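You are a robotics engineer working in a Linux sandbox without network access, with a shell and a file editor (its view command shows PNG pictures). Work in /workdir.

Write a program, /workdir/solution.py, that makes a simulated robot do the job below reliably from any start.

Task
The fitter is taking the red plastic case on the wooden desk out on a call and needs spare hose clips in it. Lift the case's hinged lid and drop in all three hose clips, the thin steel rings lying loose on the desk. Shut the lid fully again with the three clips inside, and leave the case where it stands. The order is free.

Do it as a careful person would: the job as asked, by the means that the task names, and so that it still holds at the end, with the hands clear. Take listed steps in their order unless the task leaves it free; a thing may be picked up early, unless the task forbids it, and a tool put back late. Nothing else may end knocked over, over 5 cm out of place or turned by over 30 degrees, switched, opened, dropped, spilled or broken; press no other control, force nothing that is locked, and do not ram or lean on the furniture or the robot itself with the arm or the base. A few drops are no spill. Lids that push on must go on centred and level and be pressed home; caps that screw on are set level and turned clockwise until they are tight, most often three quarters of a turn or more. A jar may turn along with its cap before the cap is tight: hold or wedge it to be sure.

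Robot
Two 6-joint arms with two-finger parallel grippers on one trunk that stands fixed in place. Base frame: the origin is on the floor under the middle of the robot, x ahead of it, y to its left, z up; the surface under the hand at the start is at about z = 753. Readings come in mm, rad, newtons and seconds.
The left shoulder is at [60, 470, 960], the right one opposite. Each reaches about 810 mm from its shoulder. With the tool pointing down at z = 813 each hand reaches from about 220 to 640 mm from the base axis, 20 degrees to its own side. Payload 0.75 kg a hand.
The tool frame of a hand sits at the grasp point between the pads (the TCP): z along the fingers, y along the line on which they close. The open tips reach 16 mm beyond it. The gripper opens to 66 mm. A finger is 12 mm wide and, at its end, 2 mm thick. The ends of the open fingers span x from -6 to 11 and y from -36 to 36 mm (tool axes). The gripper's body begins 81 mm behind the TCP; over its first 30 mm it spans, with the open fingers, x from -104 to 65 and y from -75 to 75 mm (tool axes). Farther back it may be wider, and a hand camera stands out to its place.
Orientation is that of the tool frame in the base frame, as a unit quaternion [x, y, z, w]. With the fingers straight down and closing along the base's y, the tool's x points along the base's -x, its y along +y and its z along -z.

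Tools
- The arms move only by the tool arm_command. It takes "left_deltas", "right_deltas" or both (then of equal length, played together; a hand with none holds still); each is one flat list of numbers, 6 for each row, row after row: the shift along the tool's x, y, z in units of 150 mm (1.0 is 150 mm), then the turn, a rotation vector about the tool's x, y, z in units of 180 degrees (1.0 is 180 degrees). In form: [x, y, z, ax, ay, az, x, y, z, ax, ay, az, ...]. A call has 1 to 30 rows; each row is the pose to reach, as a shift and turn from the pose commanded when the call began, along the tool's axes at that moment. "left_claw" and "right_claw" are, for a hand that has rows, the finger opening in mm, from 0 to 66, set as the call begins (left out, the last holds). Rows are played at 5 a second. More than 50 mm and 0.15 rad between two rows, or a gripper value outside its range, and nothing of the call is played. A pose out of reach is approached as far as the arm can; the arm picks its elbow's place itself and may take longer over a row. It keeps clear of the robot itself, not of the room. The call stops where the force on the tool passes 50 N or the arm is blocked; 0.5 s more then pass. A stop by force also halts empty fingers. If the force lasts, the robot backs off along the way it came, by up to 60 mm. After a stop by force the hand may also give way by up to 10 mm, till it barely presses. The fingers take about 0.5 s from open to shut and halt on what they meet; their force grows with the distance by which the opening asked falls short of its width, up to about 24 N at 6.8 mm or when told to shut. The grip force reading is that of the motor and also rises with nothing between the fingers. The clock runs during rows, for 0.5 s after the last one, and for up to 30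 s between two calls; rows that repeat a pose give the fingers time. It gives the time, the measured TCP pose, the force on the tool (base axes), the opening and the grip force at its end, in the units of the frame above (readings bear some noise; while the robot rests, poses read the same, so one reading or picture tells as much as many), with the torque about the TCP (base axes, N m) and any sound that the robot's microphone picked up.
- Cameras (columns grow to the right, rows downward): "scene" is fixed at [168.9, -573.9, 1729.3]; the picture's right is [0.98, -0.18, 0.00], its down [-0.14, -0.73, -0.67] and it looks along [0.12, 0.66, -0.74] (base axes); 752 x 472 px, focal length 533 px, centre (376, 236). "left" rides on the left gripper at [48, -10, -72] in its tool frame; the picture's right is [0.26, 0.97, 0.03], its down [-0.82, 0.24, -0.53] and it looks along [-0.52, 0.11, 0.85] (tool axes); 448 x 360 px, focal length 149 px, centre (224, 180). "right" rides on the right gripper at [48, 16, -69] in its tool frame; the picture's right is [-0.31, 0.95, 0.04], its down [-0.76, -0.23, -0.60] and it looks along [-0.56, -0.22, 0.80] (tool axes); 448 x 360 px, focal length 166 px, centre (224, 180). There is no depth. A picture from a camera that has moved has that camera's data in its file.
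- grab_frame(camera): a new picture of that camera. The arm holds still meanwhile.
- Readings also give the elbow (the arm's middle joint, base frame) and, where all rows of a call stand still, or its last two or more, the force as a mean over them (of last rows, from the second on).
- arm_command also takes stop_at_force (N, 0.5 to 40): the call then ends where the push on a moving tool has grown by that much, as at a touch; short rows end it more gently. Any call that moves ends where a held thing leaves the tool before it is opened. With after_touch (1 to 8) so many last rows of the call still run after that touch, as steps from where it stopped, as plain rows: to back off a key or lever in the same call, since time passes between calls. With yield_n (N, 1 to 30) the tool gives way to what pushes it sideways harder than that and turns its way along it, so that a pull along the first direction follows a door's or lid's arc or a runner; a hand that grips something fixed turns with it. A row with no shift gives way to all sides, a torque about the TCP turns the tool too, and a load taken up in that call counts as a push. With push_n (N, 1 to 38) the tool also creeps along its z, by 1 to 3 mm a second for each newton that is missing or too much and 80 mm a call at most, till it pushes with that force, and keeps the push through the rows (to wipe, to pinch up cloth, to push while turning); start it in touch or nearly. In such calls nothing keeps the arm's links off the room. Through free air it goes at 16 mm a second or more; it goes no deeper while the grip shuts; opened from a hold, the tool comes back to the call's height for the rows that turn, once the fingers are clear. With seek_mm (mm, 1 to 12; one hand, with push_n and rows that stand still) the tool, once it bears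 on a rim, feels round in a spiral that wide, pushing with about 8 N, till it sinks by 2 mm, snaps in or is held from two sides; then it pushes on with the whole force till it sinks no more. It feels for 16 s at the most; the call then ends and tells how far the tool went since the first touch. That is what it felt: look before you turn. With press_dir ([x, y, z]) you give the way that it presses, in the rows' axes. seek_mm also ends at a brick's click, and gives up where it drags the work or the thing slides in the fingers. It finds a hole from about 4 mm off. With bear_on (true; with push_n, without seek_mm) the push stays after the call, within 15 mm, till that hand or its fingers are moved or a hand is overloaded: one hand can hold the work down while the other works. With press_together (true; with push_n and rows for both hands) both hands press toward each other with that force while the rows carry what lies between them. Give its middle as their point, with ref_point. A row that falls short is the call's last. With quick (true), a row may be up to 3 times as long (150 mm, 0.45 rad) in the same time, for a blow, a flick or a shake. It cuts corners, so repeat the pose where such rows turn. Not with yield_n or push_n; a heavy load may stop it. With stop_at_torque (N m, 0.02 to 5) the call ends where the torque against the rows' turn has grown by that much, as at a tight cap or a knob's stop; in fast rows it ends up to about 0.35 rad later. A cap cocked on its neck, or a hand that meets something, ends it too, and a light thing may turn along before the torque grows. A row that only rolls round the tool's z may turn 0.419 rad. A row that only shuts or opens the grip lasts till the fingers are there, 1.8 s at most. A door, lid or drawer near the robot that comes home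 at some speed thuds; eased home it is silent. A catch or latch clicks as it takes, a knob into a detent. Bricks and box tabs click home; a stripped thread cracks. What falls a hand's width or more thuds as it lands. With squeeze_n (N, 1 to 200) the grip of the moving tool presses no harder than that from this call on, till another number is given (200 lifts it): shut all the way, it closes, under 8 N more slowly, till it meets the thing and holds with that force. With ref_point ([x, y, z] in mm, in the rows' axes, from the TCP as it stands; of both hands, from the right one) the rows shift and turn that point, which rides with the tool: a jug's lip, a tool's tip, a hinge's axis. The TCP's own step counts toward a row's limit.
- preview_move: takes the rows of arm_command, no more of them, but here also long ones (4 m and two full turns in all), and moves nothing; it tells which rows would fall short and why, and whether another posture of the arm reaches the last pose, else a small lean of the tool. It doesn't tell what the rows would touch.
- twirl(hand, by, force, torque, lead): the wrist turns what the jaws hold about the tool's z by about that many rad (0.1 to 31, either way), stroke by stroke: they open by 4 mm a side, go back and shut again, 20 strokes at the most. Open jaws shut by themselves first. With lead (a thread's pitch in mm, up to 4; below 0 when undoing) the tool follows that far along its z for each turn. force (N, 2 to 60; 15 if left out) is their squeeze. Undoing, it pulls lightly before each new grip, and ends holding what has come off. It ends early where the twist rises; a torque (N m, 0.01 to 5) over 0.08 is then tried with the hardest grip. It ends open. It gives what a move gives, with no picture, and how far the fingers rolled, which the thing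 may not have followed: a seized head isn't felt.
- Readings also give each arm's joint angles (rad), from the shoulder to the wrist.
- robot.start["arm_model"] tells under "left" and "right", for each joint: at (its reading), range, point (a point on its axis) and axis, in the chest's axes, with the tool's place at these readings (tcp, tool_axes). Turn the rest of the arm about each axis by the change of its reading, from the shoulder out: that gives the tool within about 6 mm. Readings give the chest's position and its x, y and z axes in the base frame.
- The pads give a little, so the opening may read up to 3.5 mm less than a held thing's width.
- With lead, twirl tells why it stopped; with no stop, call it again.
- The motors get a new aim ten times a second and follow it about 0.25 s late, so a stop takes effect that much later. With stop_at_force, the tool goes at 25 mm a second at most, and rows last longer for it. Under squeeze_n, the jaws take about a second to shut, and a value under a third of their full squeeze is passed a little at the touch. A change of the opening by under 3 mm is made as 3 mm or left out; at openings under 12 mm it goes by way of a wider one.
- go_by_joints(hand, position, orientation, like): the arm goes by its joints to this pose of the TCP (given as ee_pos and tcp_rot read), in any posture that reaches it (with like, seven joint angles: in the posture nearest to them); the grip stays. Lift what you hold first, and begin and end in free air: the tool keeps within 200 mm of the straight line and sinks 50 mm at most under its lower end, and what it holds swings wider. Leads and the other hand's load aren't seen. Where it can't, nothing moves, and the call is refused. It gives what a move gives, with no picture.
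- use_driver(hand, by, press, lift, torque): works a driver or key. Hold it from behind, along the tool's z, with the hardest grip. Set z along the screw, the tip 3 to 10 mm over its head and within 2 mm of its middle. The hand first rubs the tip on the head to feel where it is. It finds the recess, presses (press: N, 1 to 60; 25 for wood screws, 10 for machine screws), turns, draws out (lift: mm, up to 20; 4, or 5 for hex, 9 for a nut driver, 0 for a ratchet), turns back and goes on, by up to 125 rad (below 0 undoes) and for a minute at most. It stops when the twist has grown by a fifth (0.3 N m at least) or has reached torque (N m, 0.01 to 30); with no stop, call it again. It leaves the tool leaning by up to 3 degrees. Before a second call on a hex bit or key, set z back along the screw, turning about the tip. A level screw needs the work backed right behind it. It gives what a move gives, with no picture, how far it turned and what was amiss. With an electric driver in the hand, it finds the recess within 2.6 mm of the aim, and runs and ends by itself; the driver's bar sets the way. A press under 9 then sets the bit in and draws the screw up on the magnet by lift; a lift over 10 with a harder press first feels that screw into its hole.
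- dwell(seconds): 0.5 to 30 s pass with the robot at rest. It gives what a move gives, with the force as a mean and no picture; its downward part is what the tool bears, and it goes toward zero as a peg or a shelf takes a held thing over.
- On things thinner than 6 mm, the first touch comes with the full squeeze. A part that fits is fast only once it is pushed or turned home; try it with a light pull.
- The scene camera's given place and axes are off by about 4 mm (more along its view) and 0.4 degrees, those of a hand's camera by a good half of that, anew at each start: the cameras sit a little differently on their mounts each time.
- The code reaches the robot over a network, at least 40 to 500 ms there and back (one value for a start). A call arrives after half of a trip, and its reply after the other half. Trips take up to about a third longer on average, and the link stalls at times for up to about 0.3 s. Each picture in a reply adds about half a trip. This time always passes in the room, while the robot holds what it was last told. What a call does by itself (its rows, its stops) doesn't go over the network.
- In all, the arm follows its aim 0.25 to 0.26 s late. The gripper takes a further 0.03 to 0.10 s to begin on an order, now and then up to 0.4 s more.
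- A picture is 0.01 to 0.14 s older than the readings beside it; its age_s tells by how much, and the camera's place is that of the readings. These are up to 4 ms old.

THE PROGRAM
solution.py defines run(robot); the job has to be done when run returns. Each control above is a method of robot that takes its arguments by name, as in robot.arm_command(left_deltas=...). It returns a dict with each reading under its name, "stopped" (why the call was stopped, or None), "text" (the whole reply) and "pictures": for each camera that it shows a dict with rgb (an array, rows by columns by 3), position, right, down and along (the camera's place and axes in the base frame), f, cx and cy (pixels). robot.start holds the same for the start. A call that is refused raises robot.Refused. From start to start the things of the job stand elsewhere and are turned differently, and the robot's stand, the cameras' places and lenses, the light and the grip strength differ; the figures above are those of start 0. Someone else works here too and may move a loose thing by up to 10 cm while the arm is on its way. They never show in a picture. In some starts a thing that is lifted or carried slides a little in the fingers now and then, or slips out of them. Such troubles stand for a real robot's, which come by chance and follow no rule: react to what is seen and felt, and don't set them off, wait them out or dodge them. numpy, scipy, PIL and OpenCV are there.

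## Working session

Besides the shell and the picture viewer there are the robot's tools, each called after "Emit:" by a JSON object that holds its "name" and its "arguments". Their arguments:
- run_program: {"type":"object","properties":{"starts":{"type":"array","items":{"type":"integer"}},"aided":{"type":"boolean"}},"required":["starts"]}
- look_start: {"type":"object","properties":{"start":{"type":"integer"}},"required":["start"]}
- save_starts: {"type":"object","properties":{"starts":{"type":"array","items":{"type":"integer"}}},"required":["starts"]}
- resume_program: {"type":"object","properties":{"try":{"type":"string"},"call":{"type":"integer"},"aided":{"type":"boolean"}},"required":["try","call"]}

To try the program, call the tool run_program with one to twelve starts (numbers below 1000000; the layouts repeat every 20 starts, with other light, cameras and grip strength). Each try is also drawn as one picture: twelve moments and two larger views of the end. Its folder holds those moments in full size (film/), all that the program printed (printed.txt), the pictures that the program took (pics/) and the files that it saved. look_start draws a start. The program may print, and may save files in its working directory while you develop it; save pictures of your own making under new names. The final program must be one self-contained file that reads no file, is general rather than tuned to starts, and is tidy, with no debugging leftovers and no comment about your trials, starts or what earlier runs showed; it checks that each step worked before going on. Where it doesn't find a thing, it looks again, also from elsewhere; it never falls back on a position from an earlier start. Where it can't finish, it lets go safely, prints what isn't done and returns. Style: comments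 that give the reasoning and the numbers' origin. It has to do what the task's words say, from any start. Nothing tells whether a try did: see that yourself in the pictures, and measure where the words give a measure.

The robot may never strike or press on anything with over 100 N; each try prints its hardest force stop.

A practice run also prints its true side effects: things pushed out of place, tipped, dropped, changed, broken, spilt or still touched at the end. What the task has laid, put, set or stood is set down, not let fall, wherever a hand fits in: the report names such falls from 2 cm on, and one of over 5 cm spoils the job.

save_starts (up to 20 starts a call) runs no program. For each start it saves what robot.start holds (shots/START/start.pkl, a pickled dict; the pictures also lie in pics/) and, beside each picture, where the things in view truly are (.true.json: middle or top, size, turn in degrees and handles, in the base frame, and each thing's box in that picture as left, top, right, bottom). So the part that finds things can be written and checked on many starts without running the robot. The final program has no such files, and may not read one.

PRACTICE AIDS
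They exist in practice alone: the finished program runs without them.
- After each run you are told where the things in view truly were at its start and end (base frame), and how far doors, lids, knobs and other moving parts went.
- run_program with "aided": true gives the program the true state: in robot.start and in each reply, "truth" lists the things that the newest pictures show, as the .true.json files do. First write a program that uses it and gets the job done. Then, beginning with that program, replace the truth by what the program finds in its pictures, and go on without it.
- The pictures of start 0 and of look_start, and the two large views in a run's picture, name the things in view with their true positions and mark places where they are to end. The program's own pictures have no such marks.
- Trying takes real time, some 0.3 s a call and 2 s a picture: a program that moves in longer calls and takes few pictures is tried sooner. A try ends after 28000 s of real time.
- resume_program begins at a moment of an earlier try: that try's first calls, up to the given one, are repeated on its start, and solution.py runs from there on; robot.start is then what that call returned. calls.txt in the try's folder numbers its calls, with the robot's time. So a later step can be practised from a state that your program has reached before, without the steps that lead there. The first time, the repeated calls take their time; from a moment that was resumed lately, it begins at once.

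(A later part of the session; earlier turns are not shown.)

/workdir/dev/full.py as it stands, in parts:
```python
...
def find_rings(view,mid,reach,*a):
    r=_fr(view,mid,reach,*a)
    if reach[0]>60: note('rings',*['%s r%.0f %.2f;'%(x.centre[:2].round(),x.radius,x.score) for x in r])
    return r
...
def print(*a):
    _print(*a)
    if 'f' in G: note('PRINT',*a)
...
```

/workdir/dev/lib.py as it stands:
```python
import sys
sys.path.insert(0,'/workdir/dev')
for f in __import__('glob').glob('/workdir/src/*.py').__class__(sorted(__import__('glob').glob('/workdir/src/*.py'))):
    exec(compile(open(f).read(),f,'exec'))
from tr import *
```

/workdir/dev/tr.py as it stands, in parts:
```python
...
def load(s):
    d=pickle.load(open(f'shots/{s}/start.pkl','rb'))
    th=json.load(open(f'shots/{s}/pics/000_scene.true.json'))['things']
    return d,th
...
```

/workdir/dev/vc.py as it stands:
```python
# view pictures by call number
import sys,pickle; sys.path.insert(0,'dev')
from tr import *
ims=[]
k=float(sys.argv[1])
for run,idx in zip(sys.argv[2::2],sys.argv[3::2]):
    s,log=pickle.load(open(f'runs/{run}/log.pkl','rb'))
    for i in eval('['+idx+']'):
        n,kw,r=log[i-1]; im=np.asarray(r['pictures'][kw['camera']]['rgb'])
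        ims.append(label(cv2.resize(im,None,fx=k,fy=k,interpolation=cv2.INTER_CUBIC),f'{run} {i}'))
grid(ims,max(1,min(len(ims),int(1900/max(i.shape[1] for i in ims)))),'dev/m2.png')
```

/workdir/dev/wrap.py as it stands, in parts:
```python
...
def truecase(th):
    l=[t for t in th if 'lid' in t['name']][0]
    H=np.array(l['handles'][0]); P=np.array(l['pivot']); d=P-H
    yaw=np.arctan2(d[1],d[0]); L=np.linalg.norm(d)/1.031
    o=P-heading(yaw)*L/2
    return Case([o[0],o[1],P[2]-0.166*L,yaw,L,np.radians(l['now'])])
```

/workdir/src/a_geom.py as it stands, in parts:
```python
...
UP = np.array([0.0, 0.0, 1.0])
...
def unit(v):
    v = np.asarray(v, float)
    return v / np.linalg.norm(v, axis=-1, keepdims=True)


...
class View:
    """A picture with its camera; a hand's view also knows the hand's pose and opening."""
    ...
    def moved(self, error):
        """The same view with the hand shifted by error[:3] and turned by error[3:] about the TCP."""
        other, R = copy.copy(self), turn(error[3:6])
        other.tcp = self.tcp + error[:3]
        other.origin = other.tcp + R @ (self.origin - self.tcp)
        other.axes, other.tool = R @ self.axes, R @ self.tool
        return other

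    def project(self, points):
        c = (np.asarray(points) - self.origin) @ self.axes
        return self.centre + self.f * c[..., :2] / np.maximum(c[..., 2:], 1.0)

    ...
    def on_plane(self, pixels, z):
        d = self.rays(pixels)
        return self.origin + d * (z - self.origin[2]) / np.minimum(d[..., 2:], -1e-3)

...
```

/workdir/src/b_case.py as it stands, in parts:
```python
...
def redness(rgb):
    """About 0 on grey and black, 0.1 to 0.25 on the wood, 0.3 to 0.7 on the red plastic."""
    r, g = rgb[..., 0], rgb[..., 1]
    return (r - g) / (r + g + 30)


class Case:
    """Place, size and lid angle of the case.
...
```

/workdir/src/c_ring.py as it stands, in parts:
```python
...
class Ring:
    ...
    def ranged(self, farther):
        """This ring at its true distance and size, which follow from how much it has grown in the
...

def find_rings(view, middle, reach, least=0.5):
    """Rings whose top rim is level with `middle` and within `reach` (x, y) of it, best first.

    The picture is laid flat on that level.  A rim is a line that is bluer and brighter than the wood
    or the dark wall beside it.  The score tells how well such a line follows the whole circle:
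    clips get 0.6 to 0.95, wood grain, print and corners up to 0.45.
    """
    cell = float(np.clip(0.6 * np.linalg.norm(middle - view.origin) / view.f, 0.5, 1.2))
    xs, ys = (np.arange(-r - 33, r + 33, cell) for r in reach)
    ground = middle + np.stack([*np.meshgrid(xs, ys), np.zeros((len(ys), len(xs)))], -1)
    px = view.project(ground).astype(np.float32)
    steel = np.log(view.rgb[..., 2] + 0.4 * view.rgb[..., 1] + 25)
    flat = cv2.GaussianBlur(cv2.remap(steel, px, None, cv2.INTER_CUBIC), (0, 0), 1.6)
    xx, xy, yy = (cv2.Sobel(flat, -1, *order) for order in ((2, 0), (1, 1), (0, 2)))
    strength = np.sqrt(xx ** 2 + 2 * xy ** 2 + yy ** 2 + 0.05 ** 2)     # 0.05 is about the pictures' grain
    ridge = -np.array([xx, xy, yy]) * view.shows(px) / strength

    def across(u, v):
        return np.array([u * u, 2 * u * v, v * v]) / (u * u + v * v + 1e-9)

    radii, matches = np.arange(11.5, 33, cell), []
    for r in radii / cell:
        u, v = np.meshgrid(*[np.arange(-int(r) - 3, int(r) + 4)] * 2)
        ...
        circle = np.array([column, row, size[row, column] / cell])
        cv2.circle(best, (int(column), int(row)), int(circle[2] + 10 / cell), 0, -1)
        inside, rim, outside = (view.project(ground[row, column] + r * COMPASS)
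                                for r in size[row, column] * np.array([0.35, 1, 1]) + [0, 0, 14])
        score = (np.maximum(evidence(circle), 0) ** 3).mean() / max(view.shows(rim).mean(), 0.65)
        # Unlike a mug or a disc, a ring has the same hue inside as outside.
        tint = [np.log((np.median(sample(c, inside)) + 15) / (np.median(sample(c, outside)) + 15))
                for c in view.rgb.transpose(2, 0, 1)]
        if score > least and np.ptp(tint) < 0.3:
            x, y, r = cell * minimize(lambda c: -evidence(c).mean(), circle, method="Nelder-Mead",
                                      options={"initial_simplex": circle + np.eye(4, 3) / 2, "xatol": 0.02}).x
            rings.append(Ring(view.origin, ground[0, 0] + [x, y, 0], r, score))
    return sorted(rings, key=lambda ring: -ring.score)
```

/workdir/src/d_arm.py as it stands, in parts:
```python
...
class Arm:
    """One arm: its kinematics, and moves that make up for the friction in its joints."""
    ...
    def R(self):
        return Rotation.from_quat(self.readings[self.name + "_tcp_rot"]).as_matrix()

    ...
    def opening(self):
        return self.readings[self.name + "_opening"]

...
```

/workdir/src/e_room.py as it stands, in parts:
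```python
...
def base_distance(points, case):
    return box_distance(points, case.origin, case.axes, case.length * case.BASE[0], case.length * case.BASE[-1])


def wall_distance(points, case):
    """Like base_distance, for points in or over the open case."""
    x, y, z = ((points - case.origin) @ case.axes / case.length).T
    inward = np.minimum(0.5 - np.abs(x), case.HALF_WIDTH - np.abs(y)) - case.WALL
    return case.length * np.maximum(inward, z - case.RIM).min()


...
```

View /workdir/dev/m2.png

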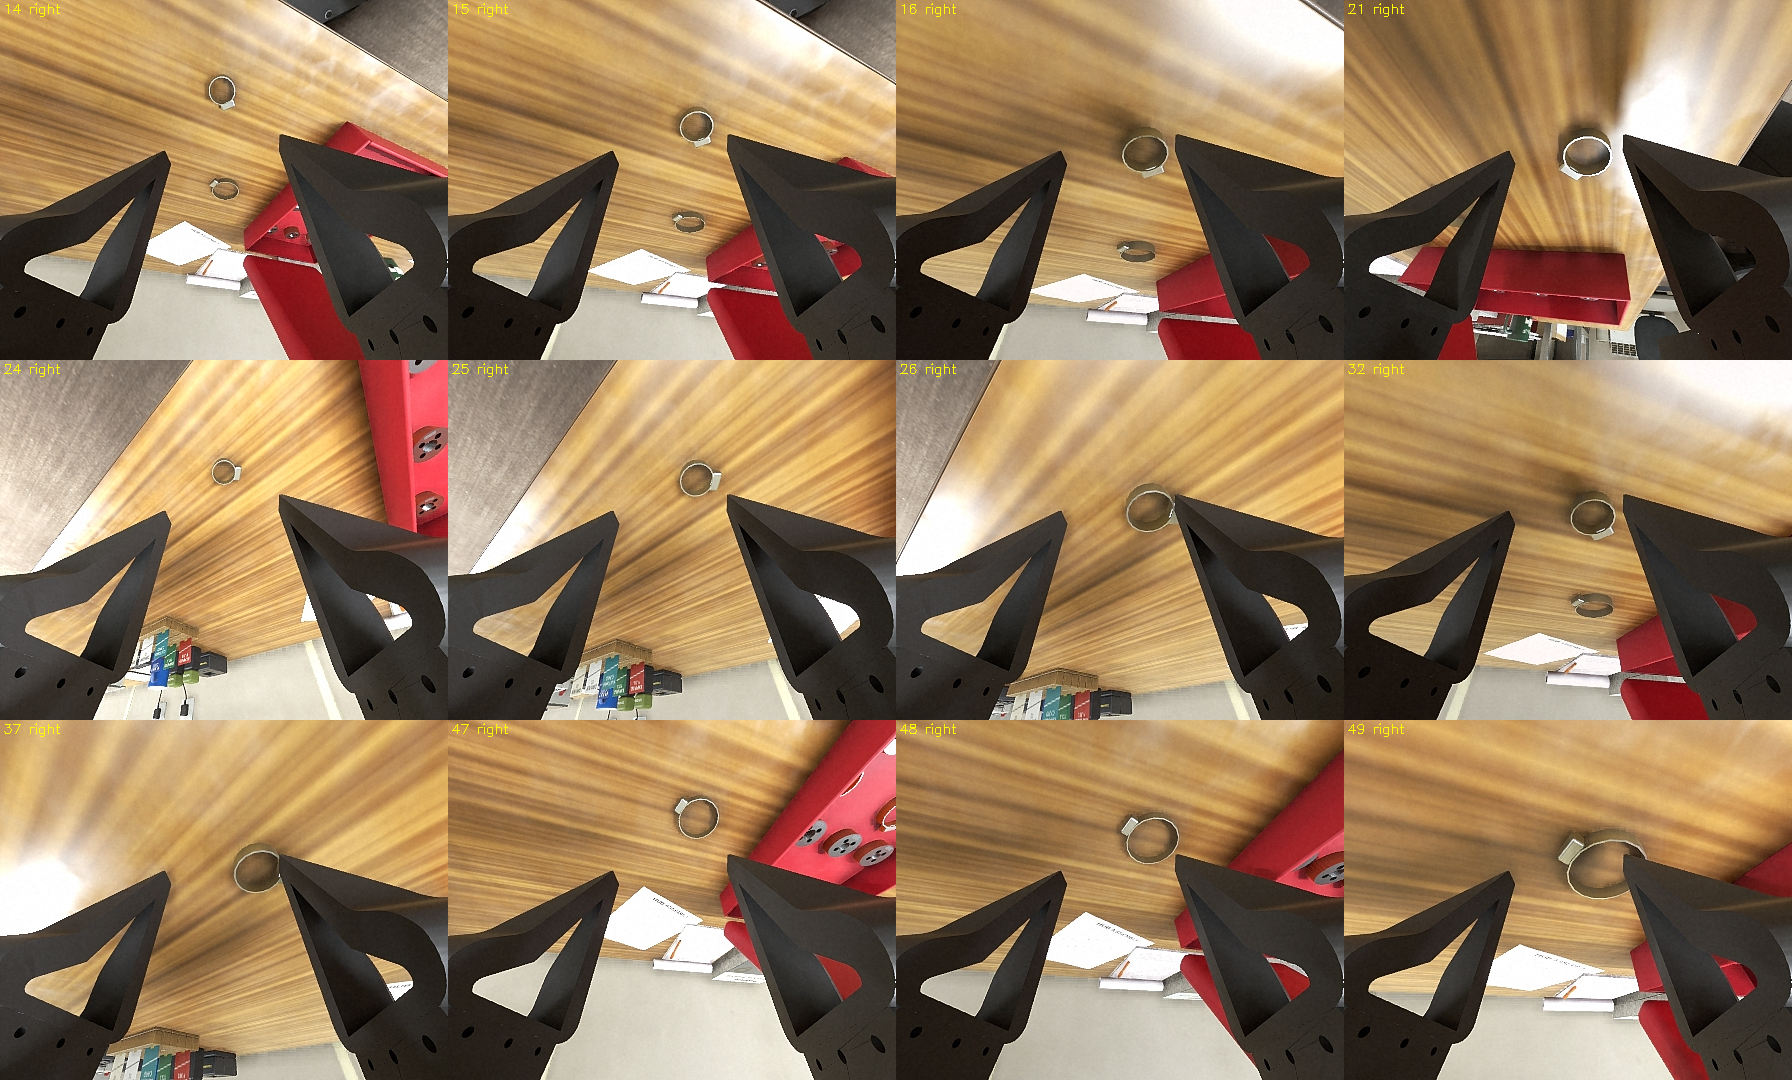

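```bash
cd /workdir && sed -i 's/        n,kw,r=log\[i-1\];/        while log[i-1][0]!="grab_frame": i-=1\n        n,kw,r=log[i-1];/' dev/vc.py && python dev/vc.py 1.4 029_start211 119,122,150 029_start212 98,136 029_start204 137; python - <<'E'
import pickle,glob,sys
exec(open('dev/lib.py').read())
d,th=load(0)
print(d['arm_model']['right']['range'],d['arm_model']['left']['range'])
print([t for t in th if 'clip' in t['name']][0])
for s in range(100,140):
    d,th=load(s)
    try: c=Case(truecase(th))
    except: continue
    print(s,[round(base_distance(np.array([t.get('middle',t.get('top',t.get('position')))]),c)) for t in th if 'clip' in t['name']],end='; ')
E
```

```text
[[-3.05433, 3.05433], [-1.81514, 1.22173], [0.0, 0.0], [0.03491, 3.10669], [-3.05433, 3.05433], [-1.8326, 2.19911], [-3.05433, 3.05433]] [[-3.05433, 3.05433], [-1.81514, 1.22173], [0.0, 0.0], [0.03491, 3.10669], [-3.05433, 3.05433], [-1.8326, 2.19911], [-3.05433, 3.05433]]
{'name': 'hose clip', 'centre': [343.0, -202.0, 758.0], 'size': [40.0, 32.0, 11.0], 'yaw': 27.0, 'tilt': 0, 'foot_top_z': [753.0, 764.0], 'box': [425, 417, 446, 431]}Traceback (most recent call last):
  File "<stdin>", line 10, in <module>
  File "/workdir/src/e_room.py", line 37, in base_distance
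    return box_distance(points, case.origin, case.axes, case.length * case.BASE[0], case.length * case.BASE[-1])
  File "/workdir/src/e_room.py", line 24, in box_distance
    local = (points - origin) @ axes
             ~~~~~~~^~~~~~~~
TypeError: unsupported operand type(s) for -: 'NoneType' and 'float'
```

View /workdir/dev/m2.png

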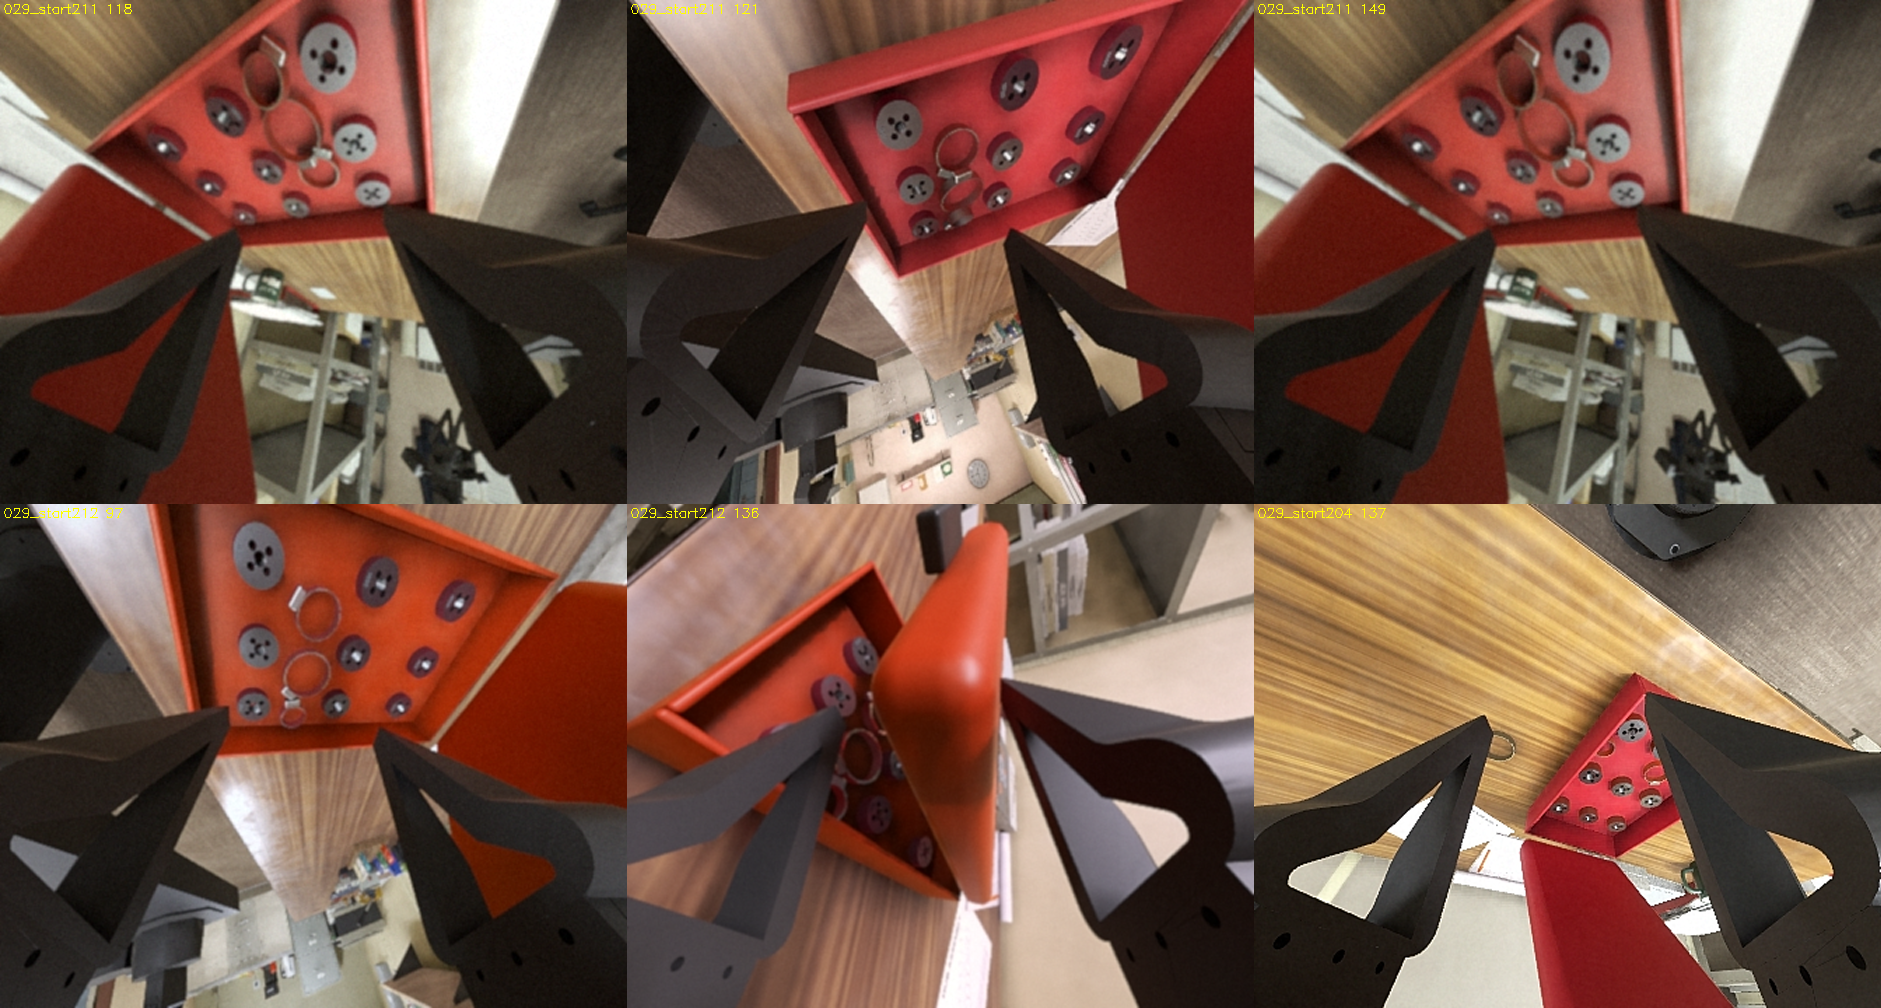

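```bash
cd /workdir && cat > dev/c1.py <<'E'
import pickle,glob,sys
exec(open('dev/lib.py').read())
src=open('src/c_ring.py').read()
def variant(expr):
    g=dict(globals()); exec(src.replace("np.log(view.rgb[..., 2] + 0.4 * view.rgb[..., 1] + 25)",expr).replace("np.ptp(tint) < 0.3","np.ptp(tint) < 0.45"),g); return g['find_rings']
V=[variant(e) for e in ("np.log(view.rgb[..., 2] + 0.4 * view.rgb[..., 1] + 25)","np.log(view.rgb[..., 2] + 0.4 * view.rgb[..., 1] + 25)-1.5*redness(view.rgb)","-3*redness(view.rgb)")]
for run in sorted(glob.glob('runs/02[89]*')):
    s,log=pickle.load(open(run+'/log.pkl','rb')); rd=dict(s); last=None; n0=0
    for i,(n,kw,r) in enumerate(log):
        rd.update({k:v for k,v in r.items() if k!='pictures'})
        if n=='grab_frame' and kw['camera']!='scene':
            c=kw['camera']; last=View(r['pictures'][c],(np.array(rd[c+'_ee_pos']),Rot.from_quat(rd[c+'_tcp_rot']).as_matrix(),rd[c+'_opening']))
        if 'dies' in r and last.opening>60 and n0<2:
            n0+=1
            case=Case(r['dies'][0]); v=last.moved(r['dies'][1]); print(run,i)
            for f in V:
                rs=f(v,case.origin+16*UP,(0.55*case.length,0.45*case.length),0.3)
                print('    ',*['%s r%.0f %.2f;'%(((x.centre-case.origin)@case.axes)[:2].round().astype(int),x.radius,x.score) for x in rs if wall_distance(x.centre[None],case)>0][:5])
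E
python dev/c1.py; python - <<'E'
exec(open('dev/lib.py').read())
for s in range(100,140):
    d,th=load(s)
    try: c=Case(truecase(th))
    except: continue
    print(s,[round(base_distance(np.array([t['centre']]),c)) for t in th if 'clip' in t['name']],end='; ')
E
```

```text
runs/028_start105 114
     [-51  29] r19 0.83; [-38 -23] r24 0.71; [-43 -71] r15 0.68; [95 58] r19 0.51; [103  -7] r23 0.44;
     [-51  29] r19 0.88; [-38 -23] r24 0.80; [-43 -71] r15 0.73; [94 58] r19 0.55; [102  -7] r23 0.46;
     [-51  28] r19 0.82; [-38 -23] r24 0.78; [-44 -71] r15 0.71; [95 59] r19 0.30;
runs/028_start109 131
     [-54  36] r19 0.85; [-57 -28] r24 0.85; [-46 -69] r14 0.78; [96 -4] r19 0.51; [90 57] r18 0.45;
     [-57 -28] r24 0.89; [-54  36] r19 0.88; [-45 -69] r15 0.84; [96 -4] r19 0.52; [90 57] r18 0.47;
     [-57 -28] r24 0.88; [-54  35] r19 0.86; [-46 -69] r15 0.84; [90 58] r18 0.30;
runs/028_start115 72
     [-46 -25] r24 0.86; [-50  28] r20 0.82; [92 56] r19 0.34; [137  76] r12 0.32;
     [-46 -25] r24 0.90; [-50  28] r20 0.87; [136  76] r12 0.35; [-12  51] r12 0.35; [-136   74] r15 0.34;
     [-46 -25] r24 0.90; [-50  27] r20 0.83; [-136   73] r15 0.33;
runs/028_start115 76
     [-48  25] r19 0.71; [-45 -27] r24 0.63;
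     [-49  25] r19 0.81; [-45 -27] r24 0.74;
     [-49  25] r19 0.76; [-45 -26] r24 0.66;
runs/028_start3 104
     [-50  23] r20 0.92; [-53 -28] r25 0.83; [-53 -69] r16 0.56; [-26 -71] r13 0.31; [128 -40] r17 0.30;
     [-50  23] r20 0.94; [-54 -28] r25 0.87; [-53 -69] r16 0.57; [129 -40] r17 0.33; [-129  -40] r19 0.32;
     [-50  23] r20 0.91; [-54 -29] r25 0.88; [-53 -70] r16 0.48;
runs/029_start200 96
     [-53  27] r21 0.87; [-56 -78] r16 0.81; [-51 -26] r26 0.59; [100 -70] r21 0.47; [99 -4] r21 0.43;
     [-53  27] r21 0.89; [-56 -78] r16 0.85; [-52 -26] r26 0.67; [100 -71] r21 0.50; [99 -4] r21 0.45;
     [-57 -78] r16 0.85; [-53  26] r21 0.85; [-52 -26] r26 0.65;
runs/029_start201 119
     [-55 -30] r24 0.86; [-58  26] r20 0.82; [-57 -73] r15 0.80; [95 59] r20 0.35; [ 89 -71] r13 0.35;
     [-55 -31] r24 0.90; [-58  26] r20 0.86; [-57 -73] r15 0.86; [95 59] r20 0.40; [ 89 -71] r12 0.35;
     [-56 -31] r25 0.90; [-58  25] r20 0.85; [-58 -74] r15 0.74;
runs/029_start202 119
     [-59 -20] r27 0.94; [-53 -74] r17 0.94; [-59  32] r22 0.92; [-113  -67] r17 0.87; [-25 -70] r13 0.33;
     [-53 -74] r16 0.96; [-59 -20] r27 0.96; [-59  32] r22 0.92; [-113  -67] r17 0.92; [-25 -70] r13 0.32;
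     [-59 -21] r27 0.94; [-53 -75] r16 0.93; [-59  31] r22 0.89; [-113  -67] r17 0.78;
runs/029_start204 236
     [-52  28] r20 0.82; [-54 -72] r14 0.63; [84 51] r19 0.39; [84 -8] r18 0.37; [ 80 -62] r13 0.35;
     [-52  28] r20 0.86; [-53 -72] r14 0.65; [80 50] r17 0.41; [80 -4] r13 0.37; [-149  -17] r12 0.36;
     [-52  27] r19 0.88; [-54 -73] r14 0.64; [-128   68] r15 0.30;
runs/029_start204 239
     [-52  28] r20 0.80; [ 85 -50] r19 0.50; [-57 -71] r15 0.47; [-147   78] r14 0.35; [-124  -68] r11 0.34;
     [-52  29] r20 0.83; [-57 -70] r15 0.56; [ 85 -50] r19 0.40; [-124  -68] r11 0.39; [-10 -40] r12 0.32;
     [-53  29] r19 0.81; [-57 -70] r15 0.57;
runs/029_start206 131
     [-57  28] r19 0.91; [-56 -38] r24 0.75; [-62 -78] r15 0.73; [94 59] r18 0.44; [-91  84] r12 0.35;
     [-57  28] r19 0.93; [-56 -38] r24 0.80; [-62 -78] r15 0.79; [94 59] r18 0.46; [-91  85] r12 0.36;
     [-57  27] r19 0.92; [-62 -78] r15 0.82; [-56 -38] r24 0.79;
runs/029_start207 112
     [-115  -67] r17 0.89; [-53  34] r21 0.83; [-59 -73] r16 0.76; [100  64] r19 0.36; [-168  -94] r11 0.35;
     [-115  -67] r17 0.93; [-53  34] r21 0.84; [-59 -73] r15 0.83; [-52 -22] r25 0.44; [100  64] r19 0.41;
     [-53  33] r21 0.86; [-115  -67] r17 0.85; [-59 -73] r16 0.82; [-52 -22] r24 0.53; [101  64] r19 0.34;
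runs/029_start207 115
     [-53  28] r20 0.77; [102 -63] r19 0.51; [ -6 -61] r20 0.48; [-55 -35] r30 0.48; [-59 -78] r16 0.47;
     [-53  28] r20 0.85; [101 -63] r20 0.54; [-56 -35] r30 0.53; [-59 -78] r16 0.51; [104   3] r20 0.43;
     [-53  28] r20 0.88; [-59 -77] r16 0.53; [-56 -35] r30 0.49; [102 -63] r19 0.46; [-11 -51] r11 0.32;
runs/029_start208 129
     [-50  31] r21 0.84; [-50 -30] r26 0.82; [-52 -68] r18 0.51; [-79 -76] r12 0.41; [86 53] r20 0.37;
     [-50  31] r21 0.87; [-50 -30] r26 0.85; [-52 -68] r18 0.57; [-79 -76] r12 0.41; [-70   5] r12 0.38;
     [-50  31] r21 0.87; [-50 -31] r26 0.82; [-52 -68] r17 0.58; [-70   5] r12 0.36; [-78 -77] r11 0.35;
runs/029_start208 132
     [-50 -33] r26 0.71; [-50  28] r21 0.70; [86 65] r21 0.54; [ 85 -53] r20 0.53; [88  5] r21 0.43;
     [-50 -33] r26 0.78; [-50  28] r21 0.78; [ 85 -53] r20 0.55; [86 65] r21 0.54; [88  5] r21 0.42;
     [-50 -32] r26 0.78; [-50  28] r21 0.77; [ 85 -53] r20 0.39; [77 64] r13 0.31; [85  7] r18 0.30;
runs/029_start210 121
     [-47  27] r20 0.86; [-48 -28] r25 0.72; [107  69] r16 0.61; [-43 -71] r15 0.55; [88 53] r20 0.45;
     [-47  27] r20 0.89; [-49 -28] r25 0.81; [107  69] r16 0.69; [-44 -71] r15 0.67; [88 53] r20 0.46;
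     [-48  27] r20 0.82; [-44 -71] r16 0.78; [-49 -29] r26 0.73; [107  69] r16 0.54; [-129   71] r16 0.32;
runs/029_start211 118
     [-52  27] r22 0.62; [-48 -66] r17 0.62; [-46 -22] r28 0.45; [-84 -82] r13 0.34; [-153  -53] r12 0.32;
     [-53  27] r22 0.68; [-46 -63] r15 0.59; [-46 -22] r28 0.53; [-153  -52] r12 0.36; [ 90 -63] r20 0.36;
     [-53  26] r21 0.59; [-45 -63] r14 0.55; [-47 -22] r28 0.43; [-75 -63] r12 0.31;
runs/029_start211 121
     [-53  23] r21 0.70; [ 87 -50] r19 0.43; [86  9] r18 0.39; [-71  -7] r14 0.38; [-57 -35] r19 0.34;
     [-53  23] r21 0.76; [ 87 -50] r19 0.49; [86  9] r18 0.47; [-71  -7] r14 0.41; [-57 -35] r19 0.37;
     [-53  24] r21 0.72; [-50 -35] r26 0.37;
runs/029_start212 97
     [-50  32] r20 0.81; [-49 -25] r25 0.80; [-56 -78] r15 0.67;
     [-50  32] r20 0.87; [-49 -25] r25 0.85; [-57 -78] r15 0.73; [-129   67] r13 0.34;
     [-50  32] r20 0.83; [-49 -25] r25 0.78; [-56 -78] r15 0.68;
runs/029_start212 125
     [-47 -25] r25 0.82; [-56 -78] r15 0.80; [-48  33] r20 0.77;
     [-48 -25] r25 0.87; [-56 -78] r15 0.83; [-49  33] r20 0.83; [-127   70] r12 0.35; [-75 -57] r14 0.30;
     [-49  33] r20 0.81; [-48 -24] r25 0.80; [-55 -78] r15 0.73;
100 [150, 149, 98]; 101 [221, 153, 99]; 102 [77, 219, 243]; 103 [207, 139, 123]; 104 [168, 146, 105]; 105 [87, 225, 254]; 106 [231, 87, 96]; 107 [155, 47, 97]; 108 [133, 48, 254]; 109 [266, 239, 264]; 110 [47, 257, 235]; 111 [115, 219, 180]; 112 [128, 57, 107]; 113 [262, 207, 159]; 114 [247, 173, 80]; 115 [207, 165, 285]; 116 [183, 187, 77]; 117 [222, 136, 152]; 118 [69, 222, 255]; 119 [260, 100, 123]; 120 [150, 149, 98]; 121 [221, 153, 99]; 122 [77, 219, 243]; 123 [207, 139, 123]; 124 [168, 146, 105]; 125 [87, 225, 254]; 126 [231, 87, 96]; 127 [155, 47, 97]; 128 [133, 48, 254]; 129 [266, 239, 264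]; 130 [47, 257, 235]; 131 [115, 219, 180]; 132 [127, 57, 107]; 133 [262, 207, 159]; 134 [247, 173, 80]; 135 [207, 165, 286]; 136 [183, 187, 77]; 137 [222, 136, 152]; 138 [69, 222, 255]; 139 [260, 100, 123]; 
```

```bash
cd /workdir && cat > dev/c2.py <<'E'
import pickle,glob,sys,re
exec(open('dev/lib.py').read())
out=[]
for run in sorted(glob.glob('runs/02[89]*')):
    s,log=pickle.load(open(run+'/log.pkl','rb')); rd=dict(s); V={}; RD={}
    for i,(n,kw,r) in enumerate(log):
        rd.update({k:v for k,v in r.items() if k!='pictures'}); RD[i+1]=dict(rd)
    class Rb:
        def grab_frame(s,camera): return log[s.i-1][2]
    rb=Rb(); rdd=dict(s); arms={n:Arm(rb,rdd,n) for n in('right','left')}
    def look(i):
        rb.i=i; rdd.update(RD[i]); return arms[log[i-1][1]['camera']].look()
    look(1); look(3)
    for l in open(run+'/notes.txt'):
        m=re.match(r'(\d+) ring 26 \[(.*?)\]',l)
        if not m: continue
        i=int(m[1]); c=np.array(m[2].split(),float); nm=log[i-1][1]['camera']
        j=i+1
        while log[j-1][1].get(nm+'_claw')!=0 and j<i+13: j+=1
        if j==i+13 or RD[j][nm+'_opening']<1: continue
        R=Rot.from_quat(RD[j][nm+'_tcp_rot']).as_matrix(); p=np.array(RD[j-2][nm+'_ee_pos'])
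        low=min((p+R@[x,y,16])[2] for x in(-3,9) for y in (-16,16))
        vs=[look(k) for k in(i-4,i-2,i)]; c[2]=761
        out.append((run,i,vs,c,low))
pickle.dump([(a,b,[v.__dict__ for v in vs],c,l) for a,b,vs,c,l in out],open('dev/picks.pkl','wb'))
E
python dev/c2.py; cat > dev/c3.py <<'E'
import pickle
exec(open('dev/lib.py').read())
E=[]
for run,i,ds,c,low in pickle.load(open('dev/picks.pkl','rb')):
    vs=[]
    for d in ds: v=View.__new__(View); v.__dict__=d; vs.append(v)
    def see(v,c,reach=28):
        r=find_rings(v,c,(reach,reach),0.42); return min(r,key=lambda r:np.linalg.norm(r.centre-c))
    rs=[see(v,c) for v in vs]; a=rs[2].ranged(rs[0])
    def tilt(r0,r1):
        now,then=((r.centre-r.eye)/r.radius for r in (r1,r0)); return np.cross(unit(then-now),unit(r1.eye-r0.eye))
    w1=tilt(rs[0],rs[1]); w=tilt(rs[0],rs[2])
    for it in range(2):
        v2=[v.moved(np.r_[0,0,0,w]) for v in vs]
        r2=[see(v,v.on_plane(u.project(r.centre),761),8) for v,u,r in zip(v2,vs,rs)]; w=w+tilt(r2[0],r2[2])
    b=r2[2].ranged(r2[0])
    e=[761-low-11,a.centre[2]-low-11,b.centre[2]-low-11,rs[1].ranged(rs[0]).centre[2]-low-11,r2[1].ranged(r2[0]).centre[2]-low-11]; E.append(e)
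    print(run[-8:],i,np.array(e),np.degrees(w1),np.degrees(w),'%.1f %.1f'%(a.radius,b.radius))
print(np.mean(E,0),np.std(E,0))
E
python dev/c3.py
```

```text
start105 45 [ 8.16  0.64 -0.46 -1.94 -2.45] [-0.54  0.93  0.09] [-0.34  1.27  0.11] 24.0 24.0
start105 70 [ 8.26 -2.94  1.99 -3.63  2.93] [ 3.85 -2.04 -1.08] [ 3.39 -1.58 -0.48] 19.2 18.9
start105 94 [ 8.09  1.44  1.04 -1.53 -3.26] [-1.14  0.74  0.18] [-1.03  1.16  0.15] 14.4 14.3
start109 58 [ 5.14 -1.89 -2.71 -2.3  -3.97] [-4.28  0.27  1.09] [-4.02 -0.18  0.52] 19.5 19.4
start109 85 [ 4.76 -1.03 -3.55 -3.62 -2.47] [-2.06 -0.65 -0.48] [-2.1  -0.64 -0.31] 24.3 24.4
start109 113 [ 4.65 -0.85 -1.58 -2.19 -5.01] [-2.51 -0.83 -0.33] [-2.47 -0.51 -0.28] 14.7 14.7
start115 28 [-3.37 -6.21 -4.31 -5.42 -1.9 ] [ 0.2  -3.21 -0.26] [-0.02 -3.06 -0.12] 19.7 19.7
start115 48 [-3.34 -0.38 -0.55 -1.77 -2.27] [-0.04  1.03  0.16] [-0.09  0.7   0.06] 24.3 24.3
start115 122 [-3.5   0.54 -0.18 -0.91 -1.76] [-0.14  0.62  0.02] [-0.31  0.72  0.01] 14.6 14.6
8_start3 28 [-7.54  1.19  0.43  0.86 -0.61] [-1.37  1.   -0.08] [-1.46  0.91 -0.13] 25.6 25.6
8_start3 55 [-6.04 -1.04 -1.41  0.01  1.46] [-0.79  0.94 -0.01] [-1.07  0.78  0.01] 15.6 15.5
8_start3 86 [-6.23 -3.18 -2.18 -2.76 -0.24] [ 0.54 -2.25 -0.22] [ 0.82 -2.47 -0.12] 20.5 20.6
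start200 28 [-3.33 -2.73  0.28 -2.67  2.74] [ 1.5  -1.86  0.22] [ 1.33 -1.54  0.22] 20.8 20.5
start200 52 [-3.8  -0.62 -0.46 -0.33  1.15] [1.52 1.62 0.11] [1.84 1.36 0.08] 25.5 25.7
start200 78 [-3.48  0.91  1.73  0.92  2.58] [1.82 1.68 0.05] [1.78 1.55 0.02] 15.5 15.4
start201 53 [ 3.13 -0.39 -1.95 -2.28 -0.99] [-1.57  0.24 -0.04] [-1.47  0.41 -0.02] 25.1 25.1
start201 79 [ 3.77 -0.18 -1.54 -0.96 -1.68] [-1.85  0.1  -0.2 ] [-1.81  0.48 -0.09] 15.2 15.2
start201 102 [ 3.14 -0.98 -2.48 -1.09 -2.7 ] [-1.11 -0.16  0.06] [-1.61 -0.52  0.01] 19.9 20.1
start202 45 [ 5.97  0.95  2.36 -0.4   5.74] [ 4.44  3.38 -1.41] [ 4.53  2.79 -0.78] 26.7 26.7
start202 69 [ 6.76 -0.76  0.67 -4.21 -0.2 ] [ 2.69  4.8  -1.52] [ 2.9   3.98 -0.66] 16.4 16.3
start202 100 [ 4.6  -1.12 -0.11 -4.53 -2.1 ] [3.85 1.99 1.02] [4.18 1.86 0.76] 21.7 21.7
start204 28 [ 7.23 -2.12 -3.15 -4.3  -3.46] [-5.67  1.6  -0.4 ] [-5.45  1.33 -0.38] 20.1 20.0
start204 120 [  6.89  -4.79  -3.98 -11.51  -4.99] [ 5.36 -1.37  0.59] [ 4.35 -1.88  0.54] 15.4 15.4
start206 59 [-0.43 -5.5  -2.84 -3.61 -2.44] [-0.06 -2.63 -0.45] [-0.33 -3.11 -0.31] 19.4 19.4
start206 84 [ 0.43 -0.53 -0.35  0.17 -0.42] [ 0.27 -0.89 -0.02] [ 0.17 -0.78 -0.  ] 14.3 14.3
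start206 111 [ 0.43 -0.41 -0.65 -0.96 -1.92] [ 0.06 -1.02 -0.03] [ 0.23 -0.69 -0.  ] 23.5 23.6
start207 45 [ 0.5   3.57  4.79 -3.86  0.72] [2.51 1.5  0.05] [2.25 2.2  0.07] 14.9 14.8
start207 71 [-0.26 -1.35 -1.37 -2.94 -2.03] [ 1.28 -0.62  0.09] [ 1.1  -0.46  0.13] 20.5 20.5
start207 94 [ 0.67 -1.32 -0.33 -4.68 -4.6 ] [2.53 1.84 0.14] [2.35 1.73 0.1 ] 25.1 25.2
start208 55 [-0.44 -4.68 -1.56 -4.8  -3.68] [ 0.27 -2.33  0.12] [ 0.23 -1.99  0.09] 21.6 21.4
start208 80 [-1.81 -0.29 -0.75 -0.42 -0.9 ] [-3.41 -0.16 -0.39] [-3.05 -0.42 -0.22] 26.5 26.2
start208 109 [-2.73  2.    0.24  1.01  0.56] [-2.95 -1.46 -0.01] [-2.9  -1.48  0.03] 15.8 15.8
start210 28 [ 0.8  -4.09 -0.87 -3.65 -3.18] [-0.67 -3.83 -0.27] [-0.38 -3.34 -0.1 ] 26.1 25.9
start210 69 [ 1.02 -8.49 -2.97 -6.45 -2.74] [ 2.01 -4.02  0.27] [ 1.87 -3.26  0.11] 16.0 15.9
start210 105 [ 0.14 -5.82 -1.98 -9.83 -5.54] [ 3.33 -2.88  0.64] [ 2.63 -2.71  0.31] 21.2 21.2
start211 52 [-3.93 -0.83 -0.48  1.18  3.97] [2.26 0.2  0.77] [2.02 0.37 0.6 ] 21.8 21.8
start211 75 [-4.29 -1.54 -1.78 -4.04 -2.84] [-3.9  -2.64 -0.65] [-3.57 -2.06 -0.29] 27.2 27.1
start211 99 [-4.27  2.2   1.13  2.12  0.03] [-3.2  -2.09 -0.14] [-3.13 -2.25 -0.04] 16.0 16.0
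start212 28 [ 0.14 -0.73 -0.64 -2.14  0.2 ] [-0.87 -2.2  -0.06] [-0.61 -1.99 -0.03] 20.2 20.3
start212 53 [-1.81  1.19  0.46 -4.52 -3.89] [-2.21 -3.62  0.34] [-2.56 -3.15  0.18] 15.1 15.1
start212 79 [-1.94 -1.7  -1.14 -4.46 -2.9 ] [-3.23 -3.76  0.46] [-2.67 -3.03  0.18] 25.2 25.0
[ 0.54 -1.31 -0.81 -2.65 -1.34] [4.34 2.45 1.79 2.72 2.52]
```

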